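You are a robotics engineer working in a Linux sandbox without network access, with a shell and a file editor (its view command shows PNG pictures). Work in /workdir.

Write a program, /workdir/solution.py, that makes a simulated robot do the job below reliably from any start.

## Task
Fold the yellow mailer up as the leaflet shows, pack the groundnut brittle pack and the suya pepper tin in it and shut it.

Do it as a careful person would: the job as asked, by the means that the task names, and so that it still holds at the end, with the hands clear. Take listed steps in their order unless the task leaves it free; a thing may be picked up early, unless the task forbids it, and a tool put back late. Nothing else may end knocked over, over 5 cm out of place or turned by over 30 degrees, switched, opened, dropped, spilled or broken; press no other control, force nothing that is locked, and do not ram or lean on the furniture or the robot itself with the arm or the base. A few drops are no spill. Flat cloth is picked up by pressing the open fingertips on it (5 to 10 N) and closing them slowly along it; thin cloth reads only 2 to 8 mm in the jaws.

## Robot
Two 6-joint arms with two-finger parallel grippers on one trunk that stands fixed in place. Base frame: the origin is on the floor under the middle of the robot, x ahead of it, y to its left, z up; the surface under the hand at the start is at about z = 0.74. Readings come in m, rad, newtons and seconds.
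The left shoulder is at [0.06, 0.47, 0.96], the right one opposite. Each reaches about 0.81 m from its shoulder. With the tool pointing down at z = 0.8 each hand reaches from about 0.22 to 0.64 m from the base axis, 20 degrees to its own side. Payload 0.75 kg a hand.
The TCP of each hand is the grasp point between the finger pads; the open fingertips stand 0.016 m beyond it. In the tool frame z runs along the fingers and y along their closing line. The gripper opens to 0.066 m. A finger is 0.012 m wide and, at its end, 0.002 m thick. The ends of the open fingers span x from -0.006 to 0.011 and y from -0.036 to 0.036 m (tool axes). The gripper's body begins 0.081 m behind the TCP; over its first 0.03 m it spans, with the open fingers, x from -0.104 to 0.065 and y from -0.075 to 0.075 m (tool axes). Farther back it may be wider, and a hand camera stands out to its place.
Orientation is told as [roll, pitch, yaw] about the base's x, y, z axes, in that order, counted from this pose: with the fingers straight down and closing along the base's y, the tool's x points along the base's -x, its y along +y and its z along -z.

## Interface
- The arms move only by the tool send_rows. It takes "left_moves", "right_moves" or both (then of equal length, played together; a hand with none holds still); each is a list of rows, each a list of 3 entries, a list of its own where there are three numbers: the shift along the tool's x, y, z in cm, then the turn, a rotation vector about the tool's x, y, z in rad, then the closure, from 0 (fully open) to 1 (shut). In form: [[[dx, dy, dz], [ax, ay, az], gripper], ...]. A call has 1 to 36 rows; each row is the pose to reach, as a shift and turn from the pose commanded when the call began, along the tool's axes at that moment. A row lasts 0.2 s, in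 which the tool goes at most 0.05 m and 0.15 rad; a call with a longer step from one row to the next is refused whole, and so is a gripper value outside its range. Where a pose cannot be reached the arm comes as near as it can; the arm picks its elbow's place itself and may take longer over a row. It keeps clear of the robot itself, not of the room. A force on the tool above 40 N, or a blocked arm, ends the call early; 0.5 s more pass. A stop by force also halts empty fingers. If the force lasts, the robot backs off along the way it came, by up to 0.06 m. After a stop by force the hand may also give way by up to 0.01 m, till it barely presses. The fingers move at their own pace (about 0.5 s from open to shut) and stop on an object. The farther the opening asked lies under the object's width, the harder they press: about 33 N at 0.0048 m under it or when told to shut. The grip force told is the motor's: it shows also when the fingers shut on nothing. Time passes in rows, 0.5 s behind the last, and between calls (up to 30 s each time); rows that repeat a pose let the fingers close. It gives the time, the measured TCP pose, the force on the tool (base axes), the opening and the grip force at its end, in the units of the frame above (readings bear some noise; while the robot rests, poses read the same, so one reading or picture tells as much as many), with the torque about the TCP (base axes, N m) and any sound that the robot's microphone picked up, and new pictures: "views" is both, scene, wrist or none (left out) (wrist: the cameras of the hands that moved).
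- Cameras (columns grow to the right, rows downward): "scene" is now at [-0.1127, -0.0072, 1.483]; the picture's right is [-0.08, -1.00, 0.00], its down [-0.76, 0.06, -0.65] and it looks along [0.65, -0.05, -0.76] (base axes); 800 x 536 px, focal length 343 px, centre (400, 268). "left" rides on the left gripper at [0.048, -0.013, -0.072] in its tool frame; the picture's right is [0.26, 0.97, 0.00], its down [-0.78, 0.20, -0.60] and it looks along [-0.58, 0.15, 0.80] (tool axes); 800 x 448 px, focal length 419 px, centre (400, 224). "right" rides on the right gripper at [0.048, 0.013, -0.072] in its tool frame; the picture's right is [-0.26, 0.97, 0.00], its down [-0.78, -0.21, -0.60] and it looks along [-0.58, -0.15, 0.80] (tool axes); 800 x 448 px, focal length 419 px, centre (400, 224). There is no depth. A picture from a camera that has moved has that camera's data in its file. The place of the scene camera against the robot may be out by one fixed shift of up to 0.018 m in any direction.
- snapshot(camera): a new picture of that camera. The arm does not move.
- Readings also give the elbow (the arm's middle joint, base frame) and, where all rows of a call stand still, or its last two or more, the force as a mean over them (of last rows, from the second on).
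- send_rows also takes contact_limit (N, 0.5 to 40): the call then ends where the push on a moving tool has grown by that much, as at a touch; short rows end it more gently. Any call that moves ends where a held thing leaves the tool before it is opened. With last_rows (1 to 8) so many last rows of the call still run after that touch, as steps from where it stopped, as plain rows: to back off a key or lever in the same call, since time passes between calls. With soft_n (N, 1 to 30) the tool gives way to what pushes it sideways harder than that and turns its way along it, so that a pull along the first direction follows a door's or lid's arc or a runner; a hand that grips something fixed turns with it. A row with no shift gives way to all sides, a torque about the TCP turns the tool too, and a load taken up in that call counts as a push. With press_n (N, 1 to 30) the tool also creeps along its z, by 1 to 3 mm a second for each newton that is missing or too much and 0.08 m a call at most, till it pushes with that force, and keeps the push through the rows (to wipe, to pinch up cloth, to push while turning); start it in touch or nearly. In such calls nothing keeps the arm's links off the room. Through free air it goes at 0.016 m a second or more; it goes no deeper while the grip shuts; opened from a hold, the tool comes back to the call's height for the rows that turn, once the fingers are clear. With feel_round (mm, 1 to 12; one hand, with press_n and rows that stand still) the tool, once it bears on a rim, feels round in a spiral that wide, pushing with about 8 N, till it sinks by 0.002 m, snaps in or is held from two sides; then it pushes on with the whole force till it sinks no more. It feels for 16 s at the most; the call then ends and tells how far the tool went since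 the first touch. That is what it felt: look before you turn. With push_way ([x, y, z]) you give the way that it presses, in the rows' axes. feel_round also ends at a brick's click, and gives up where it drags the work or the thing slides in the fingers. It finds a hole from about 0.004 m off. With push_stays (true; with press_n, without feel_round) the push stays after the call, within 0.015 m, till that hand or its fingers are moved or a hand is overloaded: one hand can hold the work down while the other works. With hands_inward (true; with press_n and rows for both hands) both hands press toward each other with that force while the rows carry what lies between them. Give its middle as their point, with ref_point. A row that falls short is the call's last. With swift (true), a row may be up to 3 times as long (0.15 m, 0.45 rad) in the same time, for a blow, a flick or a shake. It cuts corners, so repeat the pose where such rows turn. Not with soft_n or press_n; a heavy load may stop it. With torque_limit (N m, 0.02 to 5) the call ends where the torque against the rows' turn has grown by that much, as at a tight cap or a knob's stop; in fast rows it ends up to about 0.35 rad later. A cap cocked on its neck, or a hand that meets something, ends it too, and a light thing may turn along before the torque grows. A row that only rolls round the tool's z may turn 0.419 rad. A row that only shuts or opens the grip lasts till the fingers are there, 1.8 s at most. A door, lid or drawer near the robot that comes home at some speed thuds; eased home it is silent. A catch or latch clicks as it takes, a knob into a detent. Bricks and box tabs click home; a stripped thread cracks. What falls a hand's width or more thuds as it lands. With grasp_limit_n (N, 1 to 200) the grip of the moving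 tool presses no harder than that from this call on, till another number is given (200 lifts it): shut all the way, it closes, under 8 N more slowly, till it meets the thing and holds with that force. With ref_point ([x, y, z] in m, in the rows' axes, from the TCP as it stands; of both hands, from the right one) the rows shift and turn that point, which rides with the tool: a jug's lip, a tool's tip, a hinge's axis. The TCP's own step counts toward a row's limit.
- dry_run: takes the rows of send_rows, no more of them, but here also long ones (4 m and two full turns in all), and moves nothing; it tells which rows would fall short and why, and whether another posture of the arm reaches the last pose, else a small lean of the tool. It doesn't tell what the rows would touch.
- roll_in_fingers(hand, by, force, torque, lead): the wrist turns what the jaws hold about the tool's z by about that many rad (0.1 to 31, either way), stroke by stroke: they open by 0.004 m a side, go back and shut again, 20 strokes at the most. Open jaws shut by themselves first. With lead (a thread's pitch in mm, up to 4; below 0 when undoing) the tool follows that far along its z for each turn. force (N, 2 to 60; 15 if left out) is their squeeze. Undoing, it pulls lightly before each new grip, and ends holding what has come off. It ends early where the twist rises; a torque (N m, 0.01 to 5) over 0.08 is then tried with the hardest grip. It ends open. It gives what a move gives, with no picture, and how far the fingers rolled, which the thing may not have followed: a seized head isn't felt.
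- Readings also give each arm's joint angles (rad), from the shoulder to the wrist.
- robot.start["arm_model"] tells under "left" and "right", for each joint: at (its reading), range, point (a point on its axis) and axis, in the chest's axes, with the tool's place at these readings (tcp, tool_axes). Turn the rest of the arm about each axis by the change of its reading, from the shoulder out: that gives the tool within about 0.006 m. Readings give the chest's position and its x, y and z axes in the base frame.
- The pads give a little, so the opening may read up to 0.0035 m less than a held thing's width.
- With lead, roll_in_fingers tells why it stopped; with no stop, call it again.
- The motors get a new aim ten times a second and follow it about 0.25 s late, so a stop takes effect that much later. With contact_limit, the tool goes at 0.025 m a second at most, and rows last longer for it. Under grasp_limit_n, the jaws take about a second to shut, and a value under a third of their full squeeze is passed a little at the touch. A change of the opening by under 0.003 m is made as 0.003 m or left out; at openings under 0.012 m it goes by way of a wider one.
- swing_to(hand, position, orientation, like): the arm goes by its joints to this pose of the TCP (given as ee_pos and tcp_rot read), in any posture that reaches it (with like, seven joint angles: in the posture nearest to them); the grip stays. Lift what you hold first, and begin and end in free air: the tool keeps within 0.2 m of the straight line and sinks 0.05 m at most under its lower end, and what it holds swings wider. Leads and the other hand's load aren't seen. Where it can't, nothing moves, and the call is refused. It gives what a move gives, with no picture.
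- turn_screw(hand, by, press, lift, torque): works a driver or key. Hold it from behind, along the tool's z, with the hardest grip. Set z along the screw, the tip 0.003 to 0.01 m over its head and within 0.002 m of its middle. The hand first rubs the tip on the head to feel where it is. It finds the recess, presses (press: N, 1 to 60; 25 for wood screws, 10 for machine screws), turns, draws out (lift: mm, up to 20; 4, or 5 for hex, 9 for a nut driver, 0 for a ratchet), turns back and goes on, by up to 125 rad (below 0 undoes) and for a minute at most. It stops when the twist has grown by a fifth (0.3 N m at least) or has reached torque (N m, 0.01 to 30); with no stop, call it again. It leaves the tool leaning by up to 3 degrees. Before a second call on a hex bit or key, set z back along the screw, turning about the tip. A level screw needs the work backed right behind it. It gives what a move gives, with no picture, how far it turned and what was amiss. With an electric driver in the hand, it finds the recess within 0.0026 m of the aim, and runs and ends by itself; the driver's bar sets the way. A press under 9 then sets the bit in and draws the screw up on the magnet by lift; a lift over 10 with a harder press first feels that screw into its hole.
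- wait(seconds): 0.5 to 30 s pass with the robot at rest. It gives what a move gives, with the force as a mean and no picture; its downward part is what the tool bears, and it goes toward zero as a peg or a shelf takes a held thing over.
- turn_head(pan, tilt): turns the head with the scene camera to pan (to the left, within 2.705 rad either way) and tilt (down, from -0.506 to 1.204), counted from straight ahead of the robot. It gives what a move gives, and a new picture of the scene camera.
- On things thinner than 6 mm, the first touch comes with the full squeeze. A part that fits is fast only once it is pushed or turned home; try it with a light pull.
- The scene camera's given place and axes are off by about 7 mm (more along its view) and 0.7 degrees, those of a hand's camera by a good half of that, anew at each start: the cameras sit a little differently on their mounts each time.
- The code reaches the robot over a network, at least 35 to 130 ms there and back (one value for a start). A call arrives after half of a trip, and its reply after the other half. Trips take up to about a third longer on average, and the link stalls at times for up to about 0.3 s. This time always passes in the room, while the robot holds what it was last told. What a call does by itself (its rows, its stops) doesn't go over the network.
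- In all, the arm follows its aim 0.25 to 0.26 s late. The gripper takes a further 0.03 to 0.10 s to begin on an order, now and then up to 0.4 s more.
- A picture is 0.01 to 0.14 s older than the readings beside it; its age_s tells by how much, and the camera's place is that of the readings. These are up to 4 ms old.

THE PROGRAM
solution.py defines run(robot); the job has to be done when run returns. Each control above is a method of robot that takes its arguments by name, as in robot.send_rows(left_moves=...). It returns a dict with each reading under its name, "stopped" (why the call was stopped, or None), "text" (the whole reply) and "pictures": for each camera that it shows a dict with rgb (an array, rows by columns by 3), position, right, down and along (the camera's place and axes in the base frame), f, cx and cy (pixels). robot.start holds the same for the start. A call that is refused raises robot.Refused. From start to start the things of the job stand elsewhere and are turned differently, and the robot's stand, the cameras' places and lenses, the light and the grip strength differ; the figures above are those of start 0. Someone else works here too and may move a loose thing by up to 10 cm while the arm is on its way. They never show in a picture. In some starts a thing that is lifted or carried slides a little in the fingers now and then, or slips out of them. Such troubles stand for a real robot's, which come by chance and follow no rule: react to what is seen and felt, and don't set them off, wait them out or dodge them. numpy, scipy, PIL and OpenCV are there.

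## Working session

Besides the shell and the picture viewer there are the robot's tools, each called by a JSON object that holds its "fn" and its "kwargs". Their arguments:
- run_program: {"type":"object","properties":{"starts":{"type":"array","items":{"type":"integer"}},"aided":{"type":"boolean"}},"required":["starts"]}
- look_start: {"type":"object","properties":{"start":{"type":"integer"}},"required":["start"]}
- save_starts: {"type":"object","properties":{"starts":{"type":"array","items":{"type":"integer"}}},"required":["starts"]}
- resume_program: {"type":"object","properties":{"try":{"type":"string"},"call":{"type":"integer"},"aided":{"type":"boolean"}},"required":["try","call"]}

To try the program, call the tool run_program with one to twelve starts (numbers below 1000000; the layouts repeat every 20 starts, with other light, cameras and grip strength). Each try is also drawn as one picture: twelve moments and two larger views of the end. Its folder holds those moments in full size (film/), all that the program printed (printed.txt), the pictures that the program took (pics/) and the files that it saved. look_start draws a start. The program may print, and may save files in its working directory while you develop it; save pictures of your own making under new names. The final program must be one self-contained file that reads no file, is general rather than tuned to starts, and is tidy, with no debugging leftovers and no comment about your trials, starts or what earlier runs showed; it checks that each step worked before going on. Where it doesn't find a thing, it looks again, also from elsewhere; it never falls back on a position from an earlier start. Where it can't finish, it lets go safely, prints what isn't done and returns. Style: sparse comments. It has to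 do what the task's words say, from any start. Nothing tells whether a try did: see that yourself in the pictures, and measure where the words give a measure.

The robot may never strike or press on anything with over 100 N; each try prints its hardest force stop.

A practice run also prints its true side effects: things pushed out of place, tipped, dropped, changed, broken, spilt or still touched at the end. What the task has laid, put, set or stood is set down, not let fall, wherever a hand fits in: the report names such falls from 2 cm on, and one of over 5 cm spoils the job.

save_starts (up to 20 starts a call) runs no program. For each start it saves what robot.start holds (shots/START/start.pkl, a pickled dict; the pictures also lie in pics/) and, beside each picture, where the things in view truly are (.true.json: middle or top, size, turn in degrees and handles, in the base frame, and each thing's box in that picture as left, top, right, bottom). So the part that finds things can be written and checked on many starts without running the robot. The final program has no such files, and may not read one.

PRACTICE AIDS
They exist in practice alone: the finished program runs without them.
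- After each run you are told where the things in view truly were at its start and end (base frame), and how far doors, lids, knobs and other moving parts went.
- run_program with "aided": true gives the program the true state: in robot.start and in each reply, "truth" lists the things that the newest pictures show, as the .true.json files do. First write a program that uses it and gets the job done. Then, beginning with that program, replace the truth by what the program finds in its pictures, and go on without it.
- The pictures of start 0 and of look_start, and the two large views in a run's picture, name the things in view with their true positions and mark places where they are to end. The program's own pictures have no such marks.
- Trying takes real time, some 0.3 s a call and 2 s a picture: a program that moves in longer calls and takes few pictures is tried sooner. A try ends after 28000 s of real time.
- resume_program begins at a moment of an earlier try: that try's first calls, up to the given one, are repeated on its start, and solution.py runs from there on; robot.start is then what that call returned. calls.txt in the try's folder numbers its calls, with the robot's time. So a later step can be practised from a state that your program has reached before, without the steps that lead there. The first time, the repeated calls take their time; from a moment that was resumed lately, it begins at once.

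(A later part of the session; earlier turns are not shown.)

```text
truly, parts that move: yellow mailer right back ear turns from 90 (shut) to 0 (open) degrees: 0 at the start, 0 to 170 on the way, 89.6 at the end; yellow mailer right wall top turns from 90 (shut) to 0 (open) degrees: 0 at the start, -0.1 to 98.3 on the way, 83 at the end; yellow mailer right outer wall turns from 90 (shut) to 0 (open) degrees: -0 at the start, -0 to 90.4 on the way, 89.6 at the end; yellow mailer right inner wall turns from 90 (shut) to 0 (open) degrees: 0 at the start, 0 to 104.4 on the way, 96.3 at the end; yellow mailer left outer wall turns from 90 (shut) to 0 (open) degrees: -0 at the start, -0.1 to 90.4 on the way, 89.6 at the end; yellow mailer left back ear turns from 90 (shut) to 0 (open) degrees: 0 at the start, 0 to 171.4 on the way, 89.5 at the end; yellow mailer left wall top turns from 90 (shut) to 0 (open) degrees: 0 at the start, -0.1 to 98.4 on the way, 80.4 at the end; yellow mailer right lid wing turns from 90 (shut) to 0 (open) degrees: 0 at the start, -3.5 to 90.9 on the way, 89.1 at the end
The mailer is folded, packed and shut.

start 442: the program ran to its end; ended at 693 s after 245 calls; force stops 0; side effects: none; picture: runs/109_start442/film.png
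truly, at the start (base frame, m): yellow mailer middle [0.314, -0.02, 0.741], turned -76.0 degrees; groundnut brittle pack middle [0.414, -0.39, 0.749], turned -125.0 degrees; yellow mailer inside top [0.318, -0.019, 0.743], turned -76.0 degrees; suya pepper tin middle [0.368, 0.26, 0.749], turned 120.0 degrees; yellow mailer right wall top middle [0.355, -0.181, 0.741], turned to 0.0 degrees (shut 90.0, open 0.0); yellow mailer right inner wall middle [0.364, -0.216, 0.741], turned to 0.0 degrees (shut 90.0, open 0.0); yellow mailer right outer wall middle [0.347, -0.147, 0.741], turned to -0.0 degrees (shut 90.0, open 0.0); yellow mailer left back ear middle [0.372, 0.12, 0.741], turned to 0.0 degrees (shut 90.0, open 0.0); yellow mailer left outer wall middle [0.282, 0.107, 0.741], turned to -0.0 degrees (shut 90.0, open 0.0); yellow mailer left wall top middle [0.273, 0.142, 0.741], turned to 0.0 degrees (shut 90.0, open 0.0); yellow mailer right back ear middle [0.432, -0.115, 0.741], turned to 0.0 degrees (shut 90.0, open 0.0); yellow mailer left inner wall middle [0.265, 0.176, 0.741], turned to 0.0 degrees (shut 90.0, open 0.0); yellow mailer right front ear middle [0.257, -0.159, 0.741], turned to -0.0 degrees (shut 90.0, open 0.0); yellow mailer left lid wing middle [0.463, 0.133, 0.741], turned to 0.0 degrees (shut 90.0, open 0.0); yellow mailer left front ear middle [0.197, 0.076, 0.741], turned to -0.0 degrees (shut 90.0, open 0.0); yellow mailer back wall middle [0.403, 0.003, 0.741], turned to -0.0 degrees (shut 90.0, open 0.0)
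truly, at the end (base frame, m): yellow mailer left wall top middle [0.359, 0.083, 0.807], turned to 83.0 degrees (shut 90.0, open 0.0); yellow mailer right wall top middle [0.369, -0.107, 0.807], turned to 81.1 degrees (shut 90.0, open 0.0); yellow mailer left outer wall middle [0.359, 0.086, 0.774], turned to 89.6 degrees (shut 90.0, open 0.0); yellow mailer left lid wing middle [0.361, 0.075, 0.78], turned to 89.1 degrees (shut 90.0, open 0.0); yellow mailer right outer wall middle [0.37, -0.11, 0.774], turned to 89.6 degrees (shut 90.0, open 0.0); yellow mailer left inner wall middle [0.359, 0.079, 0.775], turned to 96.3 degrees (shut 90.0, open 0.0); yellow mailer right lid wing middle [0.37, -0.099, 0.78], turned to 89.1 degrees (shut 90.0, open 0.0); yellow mailer right inner wall middle [0.369, -0.103, 0.776], turned to 98.2 degrees (shut 90.0, open 0.0); yellow mailer lid middle [0.365, -0.012, 0.804], turned to 91.5 degrees (shut 90.0, open 0.0); yellow mailer front wall middle [0.305, -0.015, 0.774], turned to 89.4 degrees (shut 90.0, open 0.0); yellow mailer tuck flap middle [0.308, -0.015, 0.773], turned to 88.1 degrees (shut 90.0, open 0.0); yellow mailer back wall middle [0.423, -0.009, 0.774], turned to 90.8 degrees (shut 90.0, open 0.0); leaflet middle [0.663, 0.337, 0.873], turned -75.0 degrees
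truly, parts that move: yellow mailer right wall top turns from 90 (shut) to 0 (open) degrees: 0 at the start, 0 to 99.3 on the way, 81.1 at the end; yellow mailer right inner wall turns from 90 (shut) to 0 (open) degrees: 0 at the start, 0 to 106.8 on the way, 98.2 at the end; yellow mailer right outer wall turns from 90 (shut) to 0 (open) degrees: -0 at the start, -0 to 90.4 on the way, 89.6 at the end; yellow mailer left back ear turns from 90 (shut) to 0 (open) degrees: 0 at the start, 0 to 169.6 on the way, 89.5 at the end; yellow mailer left outer wall turns from 90 (shut) to 0 (open) degrees: -0 at the start, -0 to 90.4 on the way, 89.6 at the end; yellow mailer left wall top turns from 90 (shut) to 0 (open) degrees: 0 at the start, 0 to 98.4 on the way, 83 at the end; yellow mailer right back ear turns from 90 (shut) to 0 (open) degrees: 0 at the start, 0 to 171.8 on the way, 89.5 at the end; yellow mailer left inner wall turns from 90 (shut) to 0 (open) degrees: 0 at the start, 0 to 106.3 on the way, 96.3 at the end
The mailer is folded, packed and shut.

start 443: the program ran to its end; ended at 770 s after 293 calls; force stops 2, the hardest at 40 N; side effects: none; picture: runs/109_start443/film.png
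truly, at the start (base frame, m): yellow mailer middle [0.324, -0.098, 0.741], turned -61.0 degrees; groundnut brittle pack middle [0.546, -0.266, 0.749], turned 15.0 degrees; yellow mailer inside top [0.327, -0.096, 0.743], turned -61.0 degrees; suya pepper tin middle [0.509, 0.209, 0.749], turned -52.0 degrees; yellow mailer left back ear middle [0.344, 0.052, 0.741], turned to 0.0 degrees (shut 90.0, open 0.0); yellow mailer left lid wing middle [0.429, 0.088, 0.741], turned to 0.0 degrees (shut 90.0, open 0.0); yellow mailer left outer wall middle [0.26, 0.017, 0.741], turned to -0.0 degrees (shut 90.0, open 0.0); yellow mailer right inner wall middle [0.421, -0.275, 0.741], turned to 0.0 degrees (shut 90.0, open 0.0); yellow mailer left wall top middle [0.243, 0.049, 0.741], turned to 0.0 degrees (shut 90.0, open 0.0); yellow mailer left inner wall middle [0.226, 0.079, 0.741], turned to 0.0 degrees (shut 90.0, open 0.0); yellow mailer right wall top middle [0.404, -0.244, 0.741], turned to 0.0 degrees (shut 90.0, open 0.0); yellow mailer right outer wall middle [0.387, -0.212, 0.741], turned to -0.0 degrees (shut 90.0, open 0.0); yellow mailer back wall middle [0.404, -0.053, 0.741], turned to -0.0 degrees (shut 90.0, open 0.0); yellow mailer right front ear middle [0.303, -0.247, 0.741], turned to -0.0 degrees (shut 90.0, open 0.0); yellow mailer lid middle [0.482, -0.01, 0.741], turned to -0.0 degrees (shut 90.0, open 0.0); yellow mailer right back ear middle [0.461, -0.16, 0.741], turned to 0.0 degrees (shut 90.0, open 0.0)
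truly, at the end (base frame, m): yellow mailer left wall top middle [0.351, 0.1, 0.807], turned to 81.8 degrees (shut 90.0, open 0.0); yellow mailer right wall top middle [0.355, -0.09, 0.807], turned to 81.6 degrees (shut 90.0, open 0.0); yellow mailer left outer wall middle [0.351, 0.104, 0.774], turned to 89.6 degrees (shut 90.0, open 0.0); yellow mailer left lid wing middle [0.352, 0.093, 0.78], turned to 89.1 degrees (shut 90.0, open 0.0); yellow mailer left inner wall middle [0.351, 0.097, 0.775], turned to 97.6 degrees (shut 90.0, open 0.0); yellow mailer right outer wall middle [0.355, -0.093, 0.774], turned to 89.6 degrees (shut 90.0, open 0.0); yellow mailer right lid wing middle [0.356, -0.082, 0.78], turned to 89.1 degrees (shut 90.0, open 0.0); yellow mailer right inner wall middle [0.355, -0.086, 0.776], turned to 97.7 degrees (shut 90.0, open 0.0); yellow mailer lid middle [0.354, 0.005, 0.804], turned to 91.5 degrees (shut 90.0, open 0.0); yellow mailer back wall middle [0.411, 0.007, 0.774], turned to 90.8 degrees (shut 90.0, open 0.0); yellow mailer front wall middle [0.294, 0.004, 0.774], turned to 89.4 degrees (shut 90.0, open 0.0); yellow mailer tuck flap middle [0.297, 0.004, 0.773], turned to 88.1 degrees (shut 90.0, open 0.0); leaflet middle [0.716, 0.415, 0.873], turned -86.0 degrees
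truly, parts that move: yellow mailer left back ear turns from 90 (shut) to 0 (open) degrees: 0 at the start, 0 to 171.2 on the way, 89.5 at the end; yellow mailer left lid wing turns from 90 (shut) to 0 (open) degrees: 0 at the start, -3.8 to 91.5 on the way, 89.1 at the end; yellow mailer left outer wall turns from 90 (shut) to 0 (open) degrees: -0 at the start, -0 to 90.4 on the way, 89.6 at the end; yellow mailer right inner wall turns from 90 (shut) to 0 (open) degrees: 0 at the start, 0 to 108 on the way, 97.7 at the end; yellow mailer left wall top turns from 90 (shut) to 0 (open) degrees: 0 at the start, -0.1 to 98.3 on the way, 81.8 at the end; yellow mailer left inner wall turns from 90 (shut) to 0 (open) degrees: 0 at the start, 0 to 109.4 on the way, 97.6 at the end; yellow mailer right wall top turns from 90 (shut) to 0 (open) degrees: 0 at the start, -0.1 to 98.3 on the way, 81.6 at the end; yellow mailer right outer wall turns from 90 (shut) to 0 (open) degrees: -0 at the start, -0 to 90.4 on the way, 89.6 at the end
The mailer is folded, packed and shut.

start 444: the program ran to its end; ended at 703 s after 245 calls; force stops 0; side effects: none; picture: runs/109_start444/film.png
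truly, at the start (base frame, m): yellow mailer middle [0.277, 0.084, 0.741], turned -101.0 degrees; groundnut brittle pack middle [0.599, -0.177, 0.749], turned 88.0 degrees; yellow mailer inside top [0.281, 0.083, 0.743], turned -101.0 degrees; suya pepper tin middle [0.473, 0.272, 0.749], turned -44.0 degrees; yellow mailer left back ear middle [0.389, 0.185, 0.741], turned to 0.0 degrees (shut 90.0, open 0.0); yellow mailer left inner wall middle [0.316, 0.282, 0.741], turned to 0.0 degrees (shut 90.0, open 0.0); yellow mailer left wall top middle [0.309, 0.248, 0.741], turned to 0.0 degrees (shut 90.0, open 0.0); yellow mailer left lid wing middle [0.477, 0.157, 0.741], turned to 0.0 degrees (shut 90.0, open 0.0); yellow mailer left outer wall middle [0.302, 0.212, 0.741], turned to -0.0 degrees (shut 90.0, open 0.0); yellow mailer back wall middle [0.366, 0.066, 0.741], turned to -0.0 degrees (shut 90.0, open 0.0); yellow mailer left front ear middle [0.212, 0.22, 0.741], turned to -0.0 degrees (shut 90.0, open 0.0); yellow mailer lid middle [0.455, 0.048, 0.741], turned to -0.0 degrees (shut 90.0, open 0.0); leaflet middle [0.755, 0.268, 0.873], turned -80.0 degrees; yellow mailer tuck flap middle [0.539, 0.032, 0.741], turned to -0.0 degrees (shut 90.0, open 0.0); yellow mailer front wall middle [0.187, 0.102, 0.741], turned to 0.0 degrees (shut 90.0, open 0.0); yellow mailer right lid wing middle [0.433, -0.061, 0.741], turned to 0.0 degrees (shut 90.0, open 0.0)
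truly, at the end (base frame, m): yellow mailer left wall top middle [0.363, 0.097, 0.807], turned to 83.0 degrees (shut 90.0, open 0.0); yellow mailer right wall top middle [0.36, -0.094, 0.807], turned to 80.3 degrees (shut 90.0, open 0.0); yellow mailer left outer wall middle [0.363, 0.1, 0.774], turned to 89.6 degrees (shut 90.0, open 0.0); yellow mailer right outer wall middle [0.36, -0.097, 0.774], turned to 89.7 degrees (shut 90.0, open 0.0); yellow mailer left lid wing middle [0.364, 0.089, 0.78], turned to 89.1 degrees (shut 90.0, open 0.0); yellow mailer right lid wing middle [0.361, -0.086, 0.78], turned to 89.1 degrees (shut 90.0, open 0.0); yellow mailer right inner wall middle [0.36, -0.09, 0.776], turned to 98.9 degrees (shut 90.0, open 0.0); yellow mailer left inner wall middle [0.363, 0.093, 0.775], turned to 96.4 degrees (shut 90.0, open 0.0); yellow mailer lid middle [0.362, 0.001, 0.804], turned to 91.5 degrees (shut 90.0, open 0.0); yellow mailer front wall middle [0.302, 0.003, 0.774], turned to 89.4 degrees (shut 90.0, open 0.0); yellow mailer tuck flap middle [0.305, 0.003, 0.773], turned to 88.1 degrees (shut 90.0, open 0.0); yellow mailer back wall middle [0.42, 0.0, 0.774], turned to 90.8 degrees (shut 90.0, open 0.0); leaflet middle [0.755, 0.268, 0.873], turned -80.0 degrees
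truly, parts that move: yellow mailer left back ear turns from 90 (shut) to 0 (open) degrees: 0 at the start, 0 to 166.9 on the way, 89.5 at the end; yellow mailer left inner wall turns from 90 (shut) to 0 (open) degrees: 0 at the start, 0 to 110.4 on the way, 96.4 at the end; yellow mailer left wall top turns from 90 (shut) to 0 (open) degrees: 0 at the start, -0.1 to 98.3 on the way, 83 at the end; yellow mailer left lid wing turns from 90 (shut) to 0 (open) degrees: 0 at the start, -3.5 to 90.2 on the way, 89.1 at the end; yellow mailer left outer wall turns from 90 (shut) to 0 (open) degrees: -0 at the start, -0 to 90.4 on the way, 89.6 at the end; yellow mailer back wall turns from 90 (shut) to 0 (open) degrees: -0 at the start, -0.1 to 92.3 on the way, 90.8 at the end; yellow mailer left front ear turns from 90 (shut) to 0 (open) degrees: -0 at the start, -33.2 to 170.3 on the way, 89.5 at the end; yellow mailer lid turns from 90 (shut) to 0 (open) degrees: -0 at the start, -34.3 to 91.5 on the way, 91.5 at the end
The mailer is folded, packed and shut.

start 445: the program ran to its end; ended at 704 s after 257 calls; force stops 0; side effects: none; picture: runs/109_start445/film.png
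truly, at the start (base frame, m): yellow mailer middle [0.396, -0.092, 0.741], turned -130.0 degrees; groundnut brittle pack middle [0.464, -0.383, 0.749], turned 91.0 degrees; yellow mailer inside top [0.399, -0.095, 0.743], turned -130.0 degrees; suya pepper tin middle [0.417, 0.206, 0.749], turned 48.0 degrees; yellow mailer left front ear middle [0.405, 0.059, 0.741], turned to -0.0 degrees (shut 90.0, open 0.0); yellow mailer right back ear middle [0.387, -0.243, 0.741], turned to 0.0 degrees (shut 90.0, open 0.0); yellow mailer right lid wing middle [0.464, -0.294, 0.741], turned to 0.0 degrees (shut 90.0, open 0.0); yellow mailer front wall middle [0.326, -0.034, 0.741], turned to 0.0 degrees (shut 90.0, open 0.0); yellow mailer left outer wall middle [0.48, 0.008, 0.741], turned to -0.0 degrees (shut 90.0, open 0.0); yellow mailer right outer wall middle [0.312, -0.193, 0.741], turned to -0.0 degrees (shut 90.0, open 0.0); yellow mailer right wall top middle [0.289, -0.22, 0.741], turned to 0.0 degrees (shut 90.0, open 0.0); yellow mailer left wall top middle [0.503, 0.036, 0.741], turned to 0.0 degrees (shut 90.0, open 0.0); yellow mailer right inner wall middle [0.266, -0.247, 0.741], turned to 0.0 degrees (shut 90.0, open 0.0); yellow mailer back wall middle [0.466, -0.151, 0.741], turned to -0.0 degrees (shut 90.0, open 0.0); yellow mailer lid middle [0.535, -0.209, 0.741], turned to -0.0 degrees (shut 90.0, open 0.0); yellow mailer left inner wall middle [0.526, 0.063, 0.741], turned to 0.0 degrees (shut 90.0, open 0.0)
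truly, at the end (base frame, m): yellow mailer left wall top middle [0.373, 0.093, 0.807], turned to 84.0 degrees (shut 90.0, open 0.0); yellow mailer right wall top middle [0.38, -0.097, 0.807], turned to 80.7 degrees (shut 90.0, open 0.0); yellow mailer left outer wall middle [0.373, 0.096, 0.774], turned to 89.6 degrees (shut 90.0, open 0.0); yellow mailer left lid wing middle [0.375, 0.085, 0.78], turned to 89.1 degrees (shut 90.0, open 0.0); yellow mailer right outer wall middle [0.38, -0.101, 0.774], turned to 89.6 degrees (shut 90.0, open 0.0); yellow mailer left inner wall middle [0.374, 0.089, 0.775], turned to 95.4 degrees (shut 90.0, open 0.0); yellow mailer right lid wing middle [0.381, -0.09, 0.78], turned to 89.1 degrees (shut 90.0, open 0.0); yellow mailer right inner wall middle [0.38, -0.094, 0.776], turned to 98.6 degrees (shut 90.0, open 0.0); yellow mailer lid middle [0.377, -0.002, 0.804], turned to 91.5 degrees (shut 90.0, open 0.0); yellow mailer front wall middle [0.317, -0.004, 0.774], turned to 89.4 degrees (shut 90.0, open 0.0); yellow mailer tuck flap middle [0.32, -0.004, 0.773], turned to 88.1 degrees (shut 90.0, open 0.0); yellow mailer back wall middle [0.435, 0.0, 0.774], turned to 90.8 degrees (shut 90.0, open 0.0)
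truly, parts that move: yellow mailer left front ear turns from 90 (shut) to 0 (open) degrees: -0 at the start, -36.1 to 170 on the way, 89.5 at the end; yellow mailer right back ear turns from 90 (shut) to 0 (open) degrees: 0 at the start, 0 to 168.7 on the way, 89.5 at the end; yellow mailer right lid wing turns from 90 (shut) to 0 (open) degrees: 0 at the start, 0 to 91 on the way, 89.1 at the end; yellow mailer front wall turns from 90 (shut) to 0 (open) degrees: 0 at the start, 0 to 150.3 on the way, 89.4 at the end; yellow mailer left outer wall turns from 90 (shut) to 0 (open) degrees: -0 at the start, -0 to 90.4 on the way, 89.6 at the end; yellow mailer right outer wall turns from 90 (shut) to 0 (open) degrees: -0 at the start, -0.1 to 90.4 on the way, 89.6 at the end; yellow mailer right wall top turns from 90 (shut) to 0 (open) degrees: 0 at the start, 0 to 98.5 on the way, 80.7 at the end; yellow mailer left wall top turns from 90 (shut) to 0 (open) degrees: 0 at the start, 0 to 98.4 on the way, 84 at the end
The mailer is folded, packed and shut.

start 446: the program ran to its end; ended at 727 s after 264 calls; force stops 0; side effects: none; picture: runs/109_start446/film.png
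truly, at the start (base frame, m): yellow mailer middle [0.289, 0.003, 0.741], turned -95.0 degrees; groundnut brittle pack middle [0.474, -0.292, 0.749], turned 38.0 degrees; yellow mailer inside top [0.293, 0.003, 0.743], turned -95.0 degrees; suya pepper tin middle [0.467, 0.274, 0.749], turned 111.0 degrees; yellow mailer right wall top middle [0.276, -0.163, 0.741], turned to 0.0 degrees (shut 90.0, open 0.0); yellow mailer right outer wall middle [0.278, -0.127, 0.741], turned to -0.0 degrees (shut 90.0, open 0.0); yellow mailer right back ear middle [0.369, -0.125, 0.741], turned to 0.0 degrees (shut 90.0, open 0.0); yellow mailer right inner wall middle [0.273, -0.198, 0.741], turned to 0.0 degrees (shut 90.0, open 0.0); yellow mailer left outer wall middle [0.3, 0.134, 0.741], turned to -0.0 degrees (shut 90.0, open 0.0); yellow mailer left front ear middle [0.209, 0.132, 0.741], turned to -0.0 degrees (shut 90.0, open 0.0); yellow mailer left wall top middle [0.303, 0.17, 0.741], turned to 0.0 degrees (shut 90.0, open 0.0); yellow mailer front wall middle [0.198, 0.011, 0.741], turned to 0.0 degrees (shut 90.0, open 0.0); yellow mailer left back ear middle [0.389, 0.117, 0.741], turned to 0.0 degrees (shut 90.0, open 0.0); yellow mailer right lid wing middle [0.461, -0.122, 0.741], turned to 0.0 degrees (shut 90.0, open 0.0); yellow mailer left inner wall middle [0.306, 0.205, 0.741], turned to 0.0 degrees (shut 90.0, open 0.0); yellow mailer back wall middle [0.381, -0.004, 0.741], turned to -0.0 degrees (shut 90.0, open 0.0)
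truly, at the end (base frame, m): yellow mailer right wall top middle [0.374, -0.091, 0.807], turned to 80.1 degrees (shut 90.0, open 0.0); yellow mailer left wall top middle [0.368, 0.1, 0.807], turned to 84.2 degrees (shut 90.0, open 0.0); yellow mailer right outer wall middle [0.374, -0.094, 0.774], turned to 89.7 degrees (shut 90.0, open 0.0); yellow mailer left outer wall middle [0.368, 0.103, 0.774], turned to 89.6 degrees (shut 90.0, open 0.0); yellow mailer right lid wing middle [0.374, -0.083, 0.78], turned to 89.1 degrees (shut 90.0, open 0.0); yellow mailer right inner wall middle [0.374, -0.087, 0.776], turned to 99.2 degrees (shut 90.0, open 0.0); yellow mailer left lid wing middle [0.369, 0.092, 0.78], turned to 89.1 degrees (shut 90.0, open 0.0); yellow mailer left inner wall middle [0.369, 0.096, 0.775], turned to 95.2 degrees (shut 90.0, open 0.0); yellow mailer lid middle [0.371, 0.005, 0.804], turned to 91.3 degrees (shut 90.0, open 0.0); yellow mailer front wall middle [0.312, 0.003, 0.774], turned to 89.4 degrees (shut 90.0, open 0.0); yellow mailer tuck flap middle [0.315, 0.003, 0.773], turned to 88.3 degrees (shut 90.0, open 0.0); yellow mailer back wall middle [0.429, 0.006, 0.774], turned to 91.0 degrees (shut 90.0, open 0.0); leaflet middle [0.684, 0.286, 0.873], turned -100.0 degrees
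truly, parts that move: yellow mailer right wall top turns from 90 (shut) to 0 (open) degrees: 0 at the start, -0.1 to 98.5 on the way, 80.1 at the end; yellow mailer right outer wall turns from 90 (shut) to 0 (open) degrees: -0 at the start, -0.1 to 90.4 on the way, 89.7 at the end; yellow mailer right back ear turns from 90 (shut) to 0 (open) degrees: 0 at the start, 0 to 168.1 on the way, 89.5 at the end; yellow mailer right inner wall turns from 90 (shut) to 0 (open) degrees: 0 at the start, 0 to 108.3 on the way, 99.2 at the end; yellow mailer left outer wall turns from 90 (shut) to 0 (open) degrees: -0 at the start, -0 to 90.4 on the way, 89.6 at the end; yellow mailer left front ear turns from 90 (shut) to 0 (open) degrees: -0 at the start, -28.7 to 170.9 on the way, 89.5 at the end; yellow mailer left wall top turns from 90 (shut) to 0 (open) degrees: 0 at the start, -0.1 to 98.3 on the way, 84.2 at the end; yellow mailer front wall turns from 90 (shut) to 0 (open) degrees: 0 at the start, 0 to 148.5 on the way, 89.4 at the end
The mailer is folded, packed and shut.

start 447: the program ran to its end; ended at 692 s after 252 calls; force stops 0; side effects: none; picture: runs/109_start447/film.png
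truly, at the start (base frame, m): yellow mailer middle [0.326, 0.051, 0.741], turned -53.0 degrees; groundnut brittle pack middle [0.649, -0.106, 0.749], turned 170.0 degrees; yellow mailer inside top [0.329, 0.054, 0.743], turned -53.0 degrees; suya pepper tin middle [0.467, 0.34, 0.749], turned -117.0 degrees; yellow mailer left lid wing middle [0.404, 0.25, 0.741], turned to 0.0 degrees (shut 90.0, open 0.0); yellow mailer tuck flap middle [0.539, 0.213, 0.741], turned to -0.0 degrees (shut 90.0, open 0.0); yellow mailer lid middle [0.471, 0.161, 0.741], turned to -0.0 degrees (shut 90.0, open 0.0); yellow mailer left back ear middle [0.324, 0.202, 0.741], turned to 0.0 degrees (shut 90.0, open 0.0); yellow mailer back wall middle [0.399, 0.107, 0.741], turned to -0.0 degrees (shut 90.0, open 0.0); yellow mailer right lid wing middle [0.538, 0.073, 0.741], turned to 0.0 degrees (shut 90.0, open 0.0); leaflet middle [0.752, 0.293, 0.873], turned -86.0 degrees; yellow mailer left outer wall middle [0.247, 0.155, 0.741], turned to -0.0 degrees (shut 90.0, open 0.0); yellow mailer left wall top middle [0.225, 0.184, 0.741], turned to 0.0 degrees (shut 90.0, open 0.0); yellow mailer left inner wall middle [0.204, 0.212, 0.741], turned to 0.0 degrees (shut 90.0, open 0.0); yellow mailer right back ear middle [0.471, 0.009, 0.741], turned to 0.0 degrees (shut 90.0, open 0.0); yellow mailer right outer wall middle [0.406, -0.053, 0.741], turned to -0.0 degrees (shut 90.0, open 0.0)
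truly, at the end (base frame, m): yellow mailer left wall top middle [0.368, 0.095, 0.807], turned to 80.5 degrees (shut 90.0, open 0.0); yellow mailer right wall top middle [0.37, -0.095, 0.807], turned to 83.7 degrees (shut 90.0, open 0.0); yellow mailer left outer wall middle [0.368, 0.099, 0.774], turned to 89.6 degrees (shut 90.0, open 0.0); yellow mailer right outer wall middle [0.37, -0.098, 0.774], turned to 89.6 degrees (shut 90.0, open 0.0); yellow mailer left lid wing middle [0.369, 0.087, 0.78], turned to 89.1 degrees (shut 90.0, open 0.0); yellow mailer right lid wing middle [0.371, -0.087, 0.78], turned to 89.1 degrees (shut 90.0, open 0.0); yellow mailer left inner wall middle [0.368, 0.091, 0.776], turned to 98.8 degrees (shut 90.0, open 0.0); yellow mailer right inner wall middle [0.37, -0.091, 0.775], turned to 95.7 degrees (shut 90.0, open 0.0); yellow mailer lid middle [0.37, 0.0, 0.804], turned to 91.3 degrees (shut 90.0, open 0.0); yellow mailer front wall middle [0.31, -0.001, 0.774], turned to 89.4 degrees (shut 90.0, open 0.0); yellow mailer tuck flap middle [0.313, -0.001, 0.773], turned to 88.3 degrees (shut 90.0, open 0.0); yellow mailer back wall middle [0.428, 0.001, 0.774], turned to 91.0 degrees (shut 90.0, open 0.0); leaflet middle [0.752, 0.293, 0.873], turned -86.0 degrees
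truly, parts that move: yellow mailer left lid wing turns from 90 (shut) to 0 (open) degrees: 0 at the start, 0 to 91.5 on the way, 89.1 at the end; yellow mailer tuck flap turns from 90 (shut) to 0 (open) degrees: -0 at the start, -3.7 to 122.8 on the way, 88.3 at the end; yellow mailer lid turns from 90 (shut) to 0 (open) degrees: -0 at the start, -34.4 to 91.4 on the way, 91.3 at the end; yellow mailer left back ear turns from 90 (shut) to 0 (open) degrees: 0 at the start, 0 to 163.6 on the way, 89.5 at the end; yellow mailer back wall turns from 90 (shut) to 0 (open) degrees: -0 at the start, -0 to 92.3 on the way, 91 at the end; yellow mailer right lid wing turns from 90 (shut) to 0 (open) degrees: 0 at the start, -4.5 to 91.1 on the way, 89.1 at the end; yellow mailer left outer wall turns from 90 (shut) to 0 (open) degrees: -0 at the start, -0.1 to 90.4 on the way, 89.6 at the end; yellow mailer left wall top turns from 90 (shut) to 0 (open) degrees: 0 at the start, -0.1 to 99.3 on the way, 80.5 at the end
The mailer is folded, packed and shut.

start 448: the program ran to its end; ended at 663 s after 240 calls; force stops 1, the hardest at 40 N; side effects: none; picture: runs/109_start448/film.png
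truly, at the start (base frame, m): yellow mailer middle [0.382, 0.054, 0.741], turned -51.0 degrees; groundnut brittle pack middle [0.612, -0.193, 0.749], turned -64.0 degrees; yellow mailer inside top [0.385, 0.056, 0.743], turned -51.0 degrees; suya pepper tin middle [0.409, 0.412, 0.749], turned -42.0 degrees; yellow mailer left back ear middle [0.375, 0.205, 0.741], turned to 0.0 degrees (shut 90.0, open 0.0); yellow mailer left wall top middle [0.277, 0.183, 0.741], turned to 0.0 degrees (shut 90.0, open 0.0); yellow mailer left outer wall middle [0.299, 0.155, 0.741], turned to -0.0 degrees (shut 90.0, open 0.0); yellow mailer left inner wall middle [0.254, 0.21, 0.741], turned to 0.0 degrees (shut 90.0, open 0.0); yellow mailer left lid wing middle [0.453, 0.255, 0.741], turned to 0.0 degrees (shut 90.0, open 0.0); yellow mailer back wall middle [0.453, 0.112, 0.741], turned to -0.0 degrees (shut 90.0, open 0.0); yellow mailer left front ear middle [0.236, 0.091, 0.741], turned to -0.0 degrees (shut 90.0, open 0.0); yellow mailer lid middle [0.523, 0.168, 0.741], turned to -0.0 degrees (shut 90.0, open 0.0); yellow mailer front wall middle [0.311, -0.004, 0.741], turned to 0.0 degrees (shut 90.0, open 0.0); yellow mailer tuck flap middle [0.59, 0.223, 0.741], turned to -0.0 degrees (shut 90.0, open 0.0); yellow mailer right back ear middle [0.529, 0.017, 0.741], turned to 0.0 degrees (shut 90.0, open 0.0); yellow mailer right lid wing middle [0.593, 0.082, 0.741], turned to 0.0 degrees (shut 90.0, open 0.0)
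truly, at the end (base frame, m): yellow mailer left wall top middle [0.373, 0.087, 0.807], turned to 83.1 degrees (shut 90.0, open 0.0); yellow mailer right wall top middle [0.369, -0.103, 0.807], turned to 81.0 degrees (shut 90.0, open 0.0); yellow mailer left outer wall middle [0.373, 0.091, 0.774], turned to 89.6 degrees (shut 90.0, open 0.0); yellow mailer right outer wall middle [0.369, -0.106, 0.774], turned to 89.6 degrees (shut 90.0, open 0.0); yellow mailer left lid wing middle [0.374, 0.08, 0.78], turned to 89.1 degrees (shut 90.0, open 0.0); yellow mailer right lid wing middle [0.371, -0.095, 0.78], turned to 89.1 degrees (shut 90.0, open 0.0); yellow mailer left inner wall middle [0.373, 0.084, 0.775], turned to 96.2 degrees (shut 90.0, open 0.0); yellow mailer right inner wall middle [0.369, -0.099, 0.776], turned to 98.3 degrees (shut 90.0, open 0.0); yellow mailer lid middle [0.372, -0.008, 0.804], turned to 91.4 degrees (shut 90.0, open 0.0); yellow mailer front wall middle [0.312, -0.007, 0.774], turned to 89.4 degrees (shut 90.0, open 0.0); yellow mailer tuck flap middle [0.315, -0.007, 0.773], turned to 88.2 degrees (shut 90.0, open 0.0); yellow mailer back wall middle [0.43, -0.009, 0.774], turned to 90.9 degrees (shut 90.0, open 0.0); leaflet middle [0.689, 0.47, 0.873], turned -81.0 degrees
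truly, parts that move: yellow mailer left back ear turns from 90 (shut) to 0 (open) degrees: 0 at the start, 0 to 164.4 on the way, 89.5 at the end; yellow mailer left wall top turns from 90 (shut) to 0 (open) degrees: 0 at the start, 0 to 98.4 on the way, 83.1 at the end; yellow mailer left outer wall turns from 90 (shut) to 0 (open) degrees: -0 at the start, -0 to 90.4 on the way, 89.6 at the end; yellow mailer left inner wall turns from 90 (shut) to 0 (open) degrees: 0 at the start, 0 to 104.9 on the way, 96.2 at the end; yellow mailer left lid wing turns from 90 (shut) to 0 (open) degrees: 0 at the start, -3.8 to 91.8 on the way, 89.1 at the end; yellow mailer back wall turns from 90 (shut) to 0 (open) degrees: -0 at the start, -0 to 92.3 on the way, 90.9 at the end; yellow mailer left front ear turns from 90 (shut) to 0 (open) degrees: -0 at the start, -24.3 to 170 on the way, 89.5 at the end; yellow mailer lid turns from 90 (shut) to 0 (open) degrees: -0 at the start, -34.7 to 91.4 on the way, 91.4 at the end
The mailer is folded, packed and shut.

start 449: the program ran to its end; ended at 783 s after 260 calls; force stops 0; side effects: none; picture: runs/109_start449/film.png
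truly, at the start (base frame, m): yellow mailer middle [0.362, 0.117, 0.741], turned -69.0 degrees; groundnut brittle pack middle [0.523, -0.172, 0.749], turned 175.0 degrees; yellow mailer inside top [0.366, 0.118, 0.743], turned -69.0 degrees; suya pepper tin middle [0.448, 0.384, 0.749], turned 86.0 degrees; yellow mailer left back ear middle [0.402, 0.263, 0.741], turned to 0.0 degrees (shut 90.0, open 0.0); yellow mailer left lid wing middle [0.491, 0.287, 0.741], turned to 0.0 degrees (shut 90.0, open 0.0); yellow mailer left inner wall middle [0.288, 0.305, 0.741], turned to 0.0 degrees (shut 90.0, open 0.0); yellow mailer left wall top middle [0.301, 0.272, 0.741], turned to 0.0 degrees (shut 90.0, open 0.0); yellow mailer left outer wall middle [0.314, 0.239, 0.741], turned to -0.0 degrees (shut 90.0, open 0.0); yellow mailer back wall middle [0.447, 0.15, 0.741], turned to -0.0 degrees (shut 90.0, open 0.0); yellow mailer lid middle [0.531, 0.183, 0.741], turned to -0.0 degrees (shut 90.0, open 0.0); yellow mailer left front ear middle [0.234, 0.197, 0.741], turned to -0.0 degrees (shut 90.0, open 0.0); yellow mailer tuck flap middle [0.611, 0.215, 0.741], turned to -0.0 degrees (shut 90.0, open 0.0); yellow mailer front wall middle [0.277, 0.084, 0.741], turned to 0.0 degrees (shut 90.0, open 0.0); yellow mailer right lid wing middle [0.572, 0.08, 0.741], turned to 0.0 degrees (shut 90.0, open 0.0); yellow mailer right back ear middle [0.49, 0.037, 0.741], turned to 0.0 degrees (shut 90.0, open 0.0)
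truly, at the end (base frame, m): yellow mailer left wall top middle [0.376, 0.1, 0.807], turned to 81.5 degrees (shut 90.0, open 0.0); yellow mailer right wall top middle [0.371, -0.091, 0.807], turned to 81.0 degrees (shut 90.0, open 0.0); yellow mailer left outer wall middle [0.376, 0.103, 0.774], turned to 89.6 degrees (shut 90.0, open 0.0); yellow mailer left lid wing middle [0.376, 0.092, 0.78], turned to 89.1 degrees (shut 90.0, open 0.0); yellow mailer right outer wall middle [0.371, -0.094, 0.774], turned to 89.6 degrees (shut 90.0, open 0.0); yellow mailer left inner wall middle [0.376, 0.096, 0.776], turned to 97.8 degrees (shut 90.0, open 0.0); yellow mailer right lid wing middle [0.372, -0.083, 0.78], turned to 89.1 degrees (shut 90.0, open 0.0); yellow mailer right inner wall middle [0.371, -0.087, 0.776], turned to 98.3 degrees (shut 90.0, open 0.0); yellow mailer lid middle [0.374, 0.005, 0.804], turned to 91.3 degrees (shut 90.0, open 0.0); yellow mailer front wall middle [0.314, 0.006, 0.774], turned to 89.3 degrees (shut 90.0, open 0.0); yellow mailer tuck flap middle [0.317, 0.006, 0.773], turned to 88.3 degrees (shut 90.0, open 0.0); yellow mailer back wall middle [0.432, 0.003, 0.774], turned to 91.0 degrees (shut 90.0, open 0.0); leaflet middle [0.778, 0.264, 0.873], turned -92.0 degrees
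truly, parts that move: yellow mailer left back ear turns from 90 (shut) to 0 (open) degrees: 0 at the start, 0 to 170 on the way, 89.5 at the end; yellow mailer left lid wing turns from 90 (shut) to 0 (open) degrees: 0 at the start, -3.5 to 91 on the way, 89.1 at the end; yellow mailer left inner wall turns from 90 (shut) to 0 (open) degrees: 0 at the start, 0 to 106.5 on the way, 97.8 at the end; yellow mailer left wall top turns from 90 (shut) to 0 (open) degrees: 0 at the start, 0 to 98.2 on the way, 81.5 at the end; yellow mailer left outer wall turns from 90 (shut) to 0 (open) degrees: -0 at the start, -0 to 90.4 on the way, 89.6 at the end; yellow mailer back wall turns from 90 (shut) to 0 (open) degrees: -0 at the start, -0.1 to 92.3 on the way, 91 at the end; yellow mailer lid turns from 90 (shut) to 0 (open) degrees: -0 at the start, -34 to 91.3 on the way, 91.3 at the end; yellow mailer left front ear turns from 90 (shut) to 0 (open) degrees: -0 at the start, -47.4 to 169 on the way, 89.5 at the end
The mailer is folded, packed and shut.
```

```bash
cd /workdir && cat chk.py; python3 chk.py 109; cmp solution.py final_d.py && echo same
```

```text
import glob, json, numpy as np, cv2
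rows=[]
def crop(f):
    im=cv2.imread(f); j=json.load(open(f[:-4]+'.json'))
    g=lambda k: np.array(j[k],float)
    d=np.array([0.37,0,0.78])-g('position')
    u=int(j['cx']+j['f']*(d@g('right'))/(d@g('along'))); v=int(j['cy']+j['f']*(d@g('down'))/(d@g('along')))
    return im[v-55:v+55,u-80:u+80]
for d in sorted(glob.glob('runs/'+__import__('sys').argv[1]+'_start*')):
    fs=sorted(glob.glob(d+'/pics/*_scene.png'))
    hands=sorted(glob.glob(d+'/pics/*_left.png'))
    def score(f):
        c=crop(f).astype(int); b,g,r=c[...,0],c[...,1],c[...,2]
        return ((g>r+15)&(g>b)).sum()
    best=max(fs[-14:],key=score)
    pair=[cv2.resize(crop(f),None,fx=2,fy=2,interpolation=cv2.INTER_CUBIC) for f in (best,fs[-1])]
    cv2.putText(pair[0],d[-3:],(4,18),0,0.6,(255,255,255),2)
    rows.append(np.hstack(pair))
cv2.imwrite('ends%s.png'%__import__('sys').argv[1],np.vstack([np.hstack(rows[i:i+2]) for i in range(0,10,2)]))
same
```

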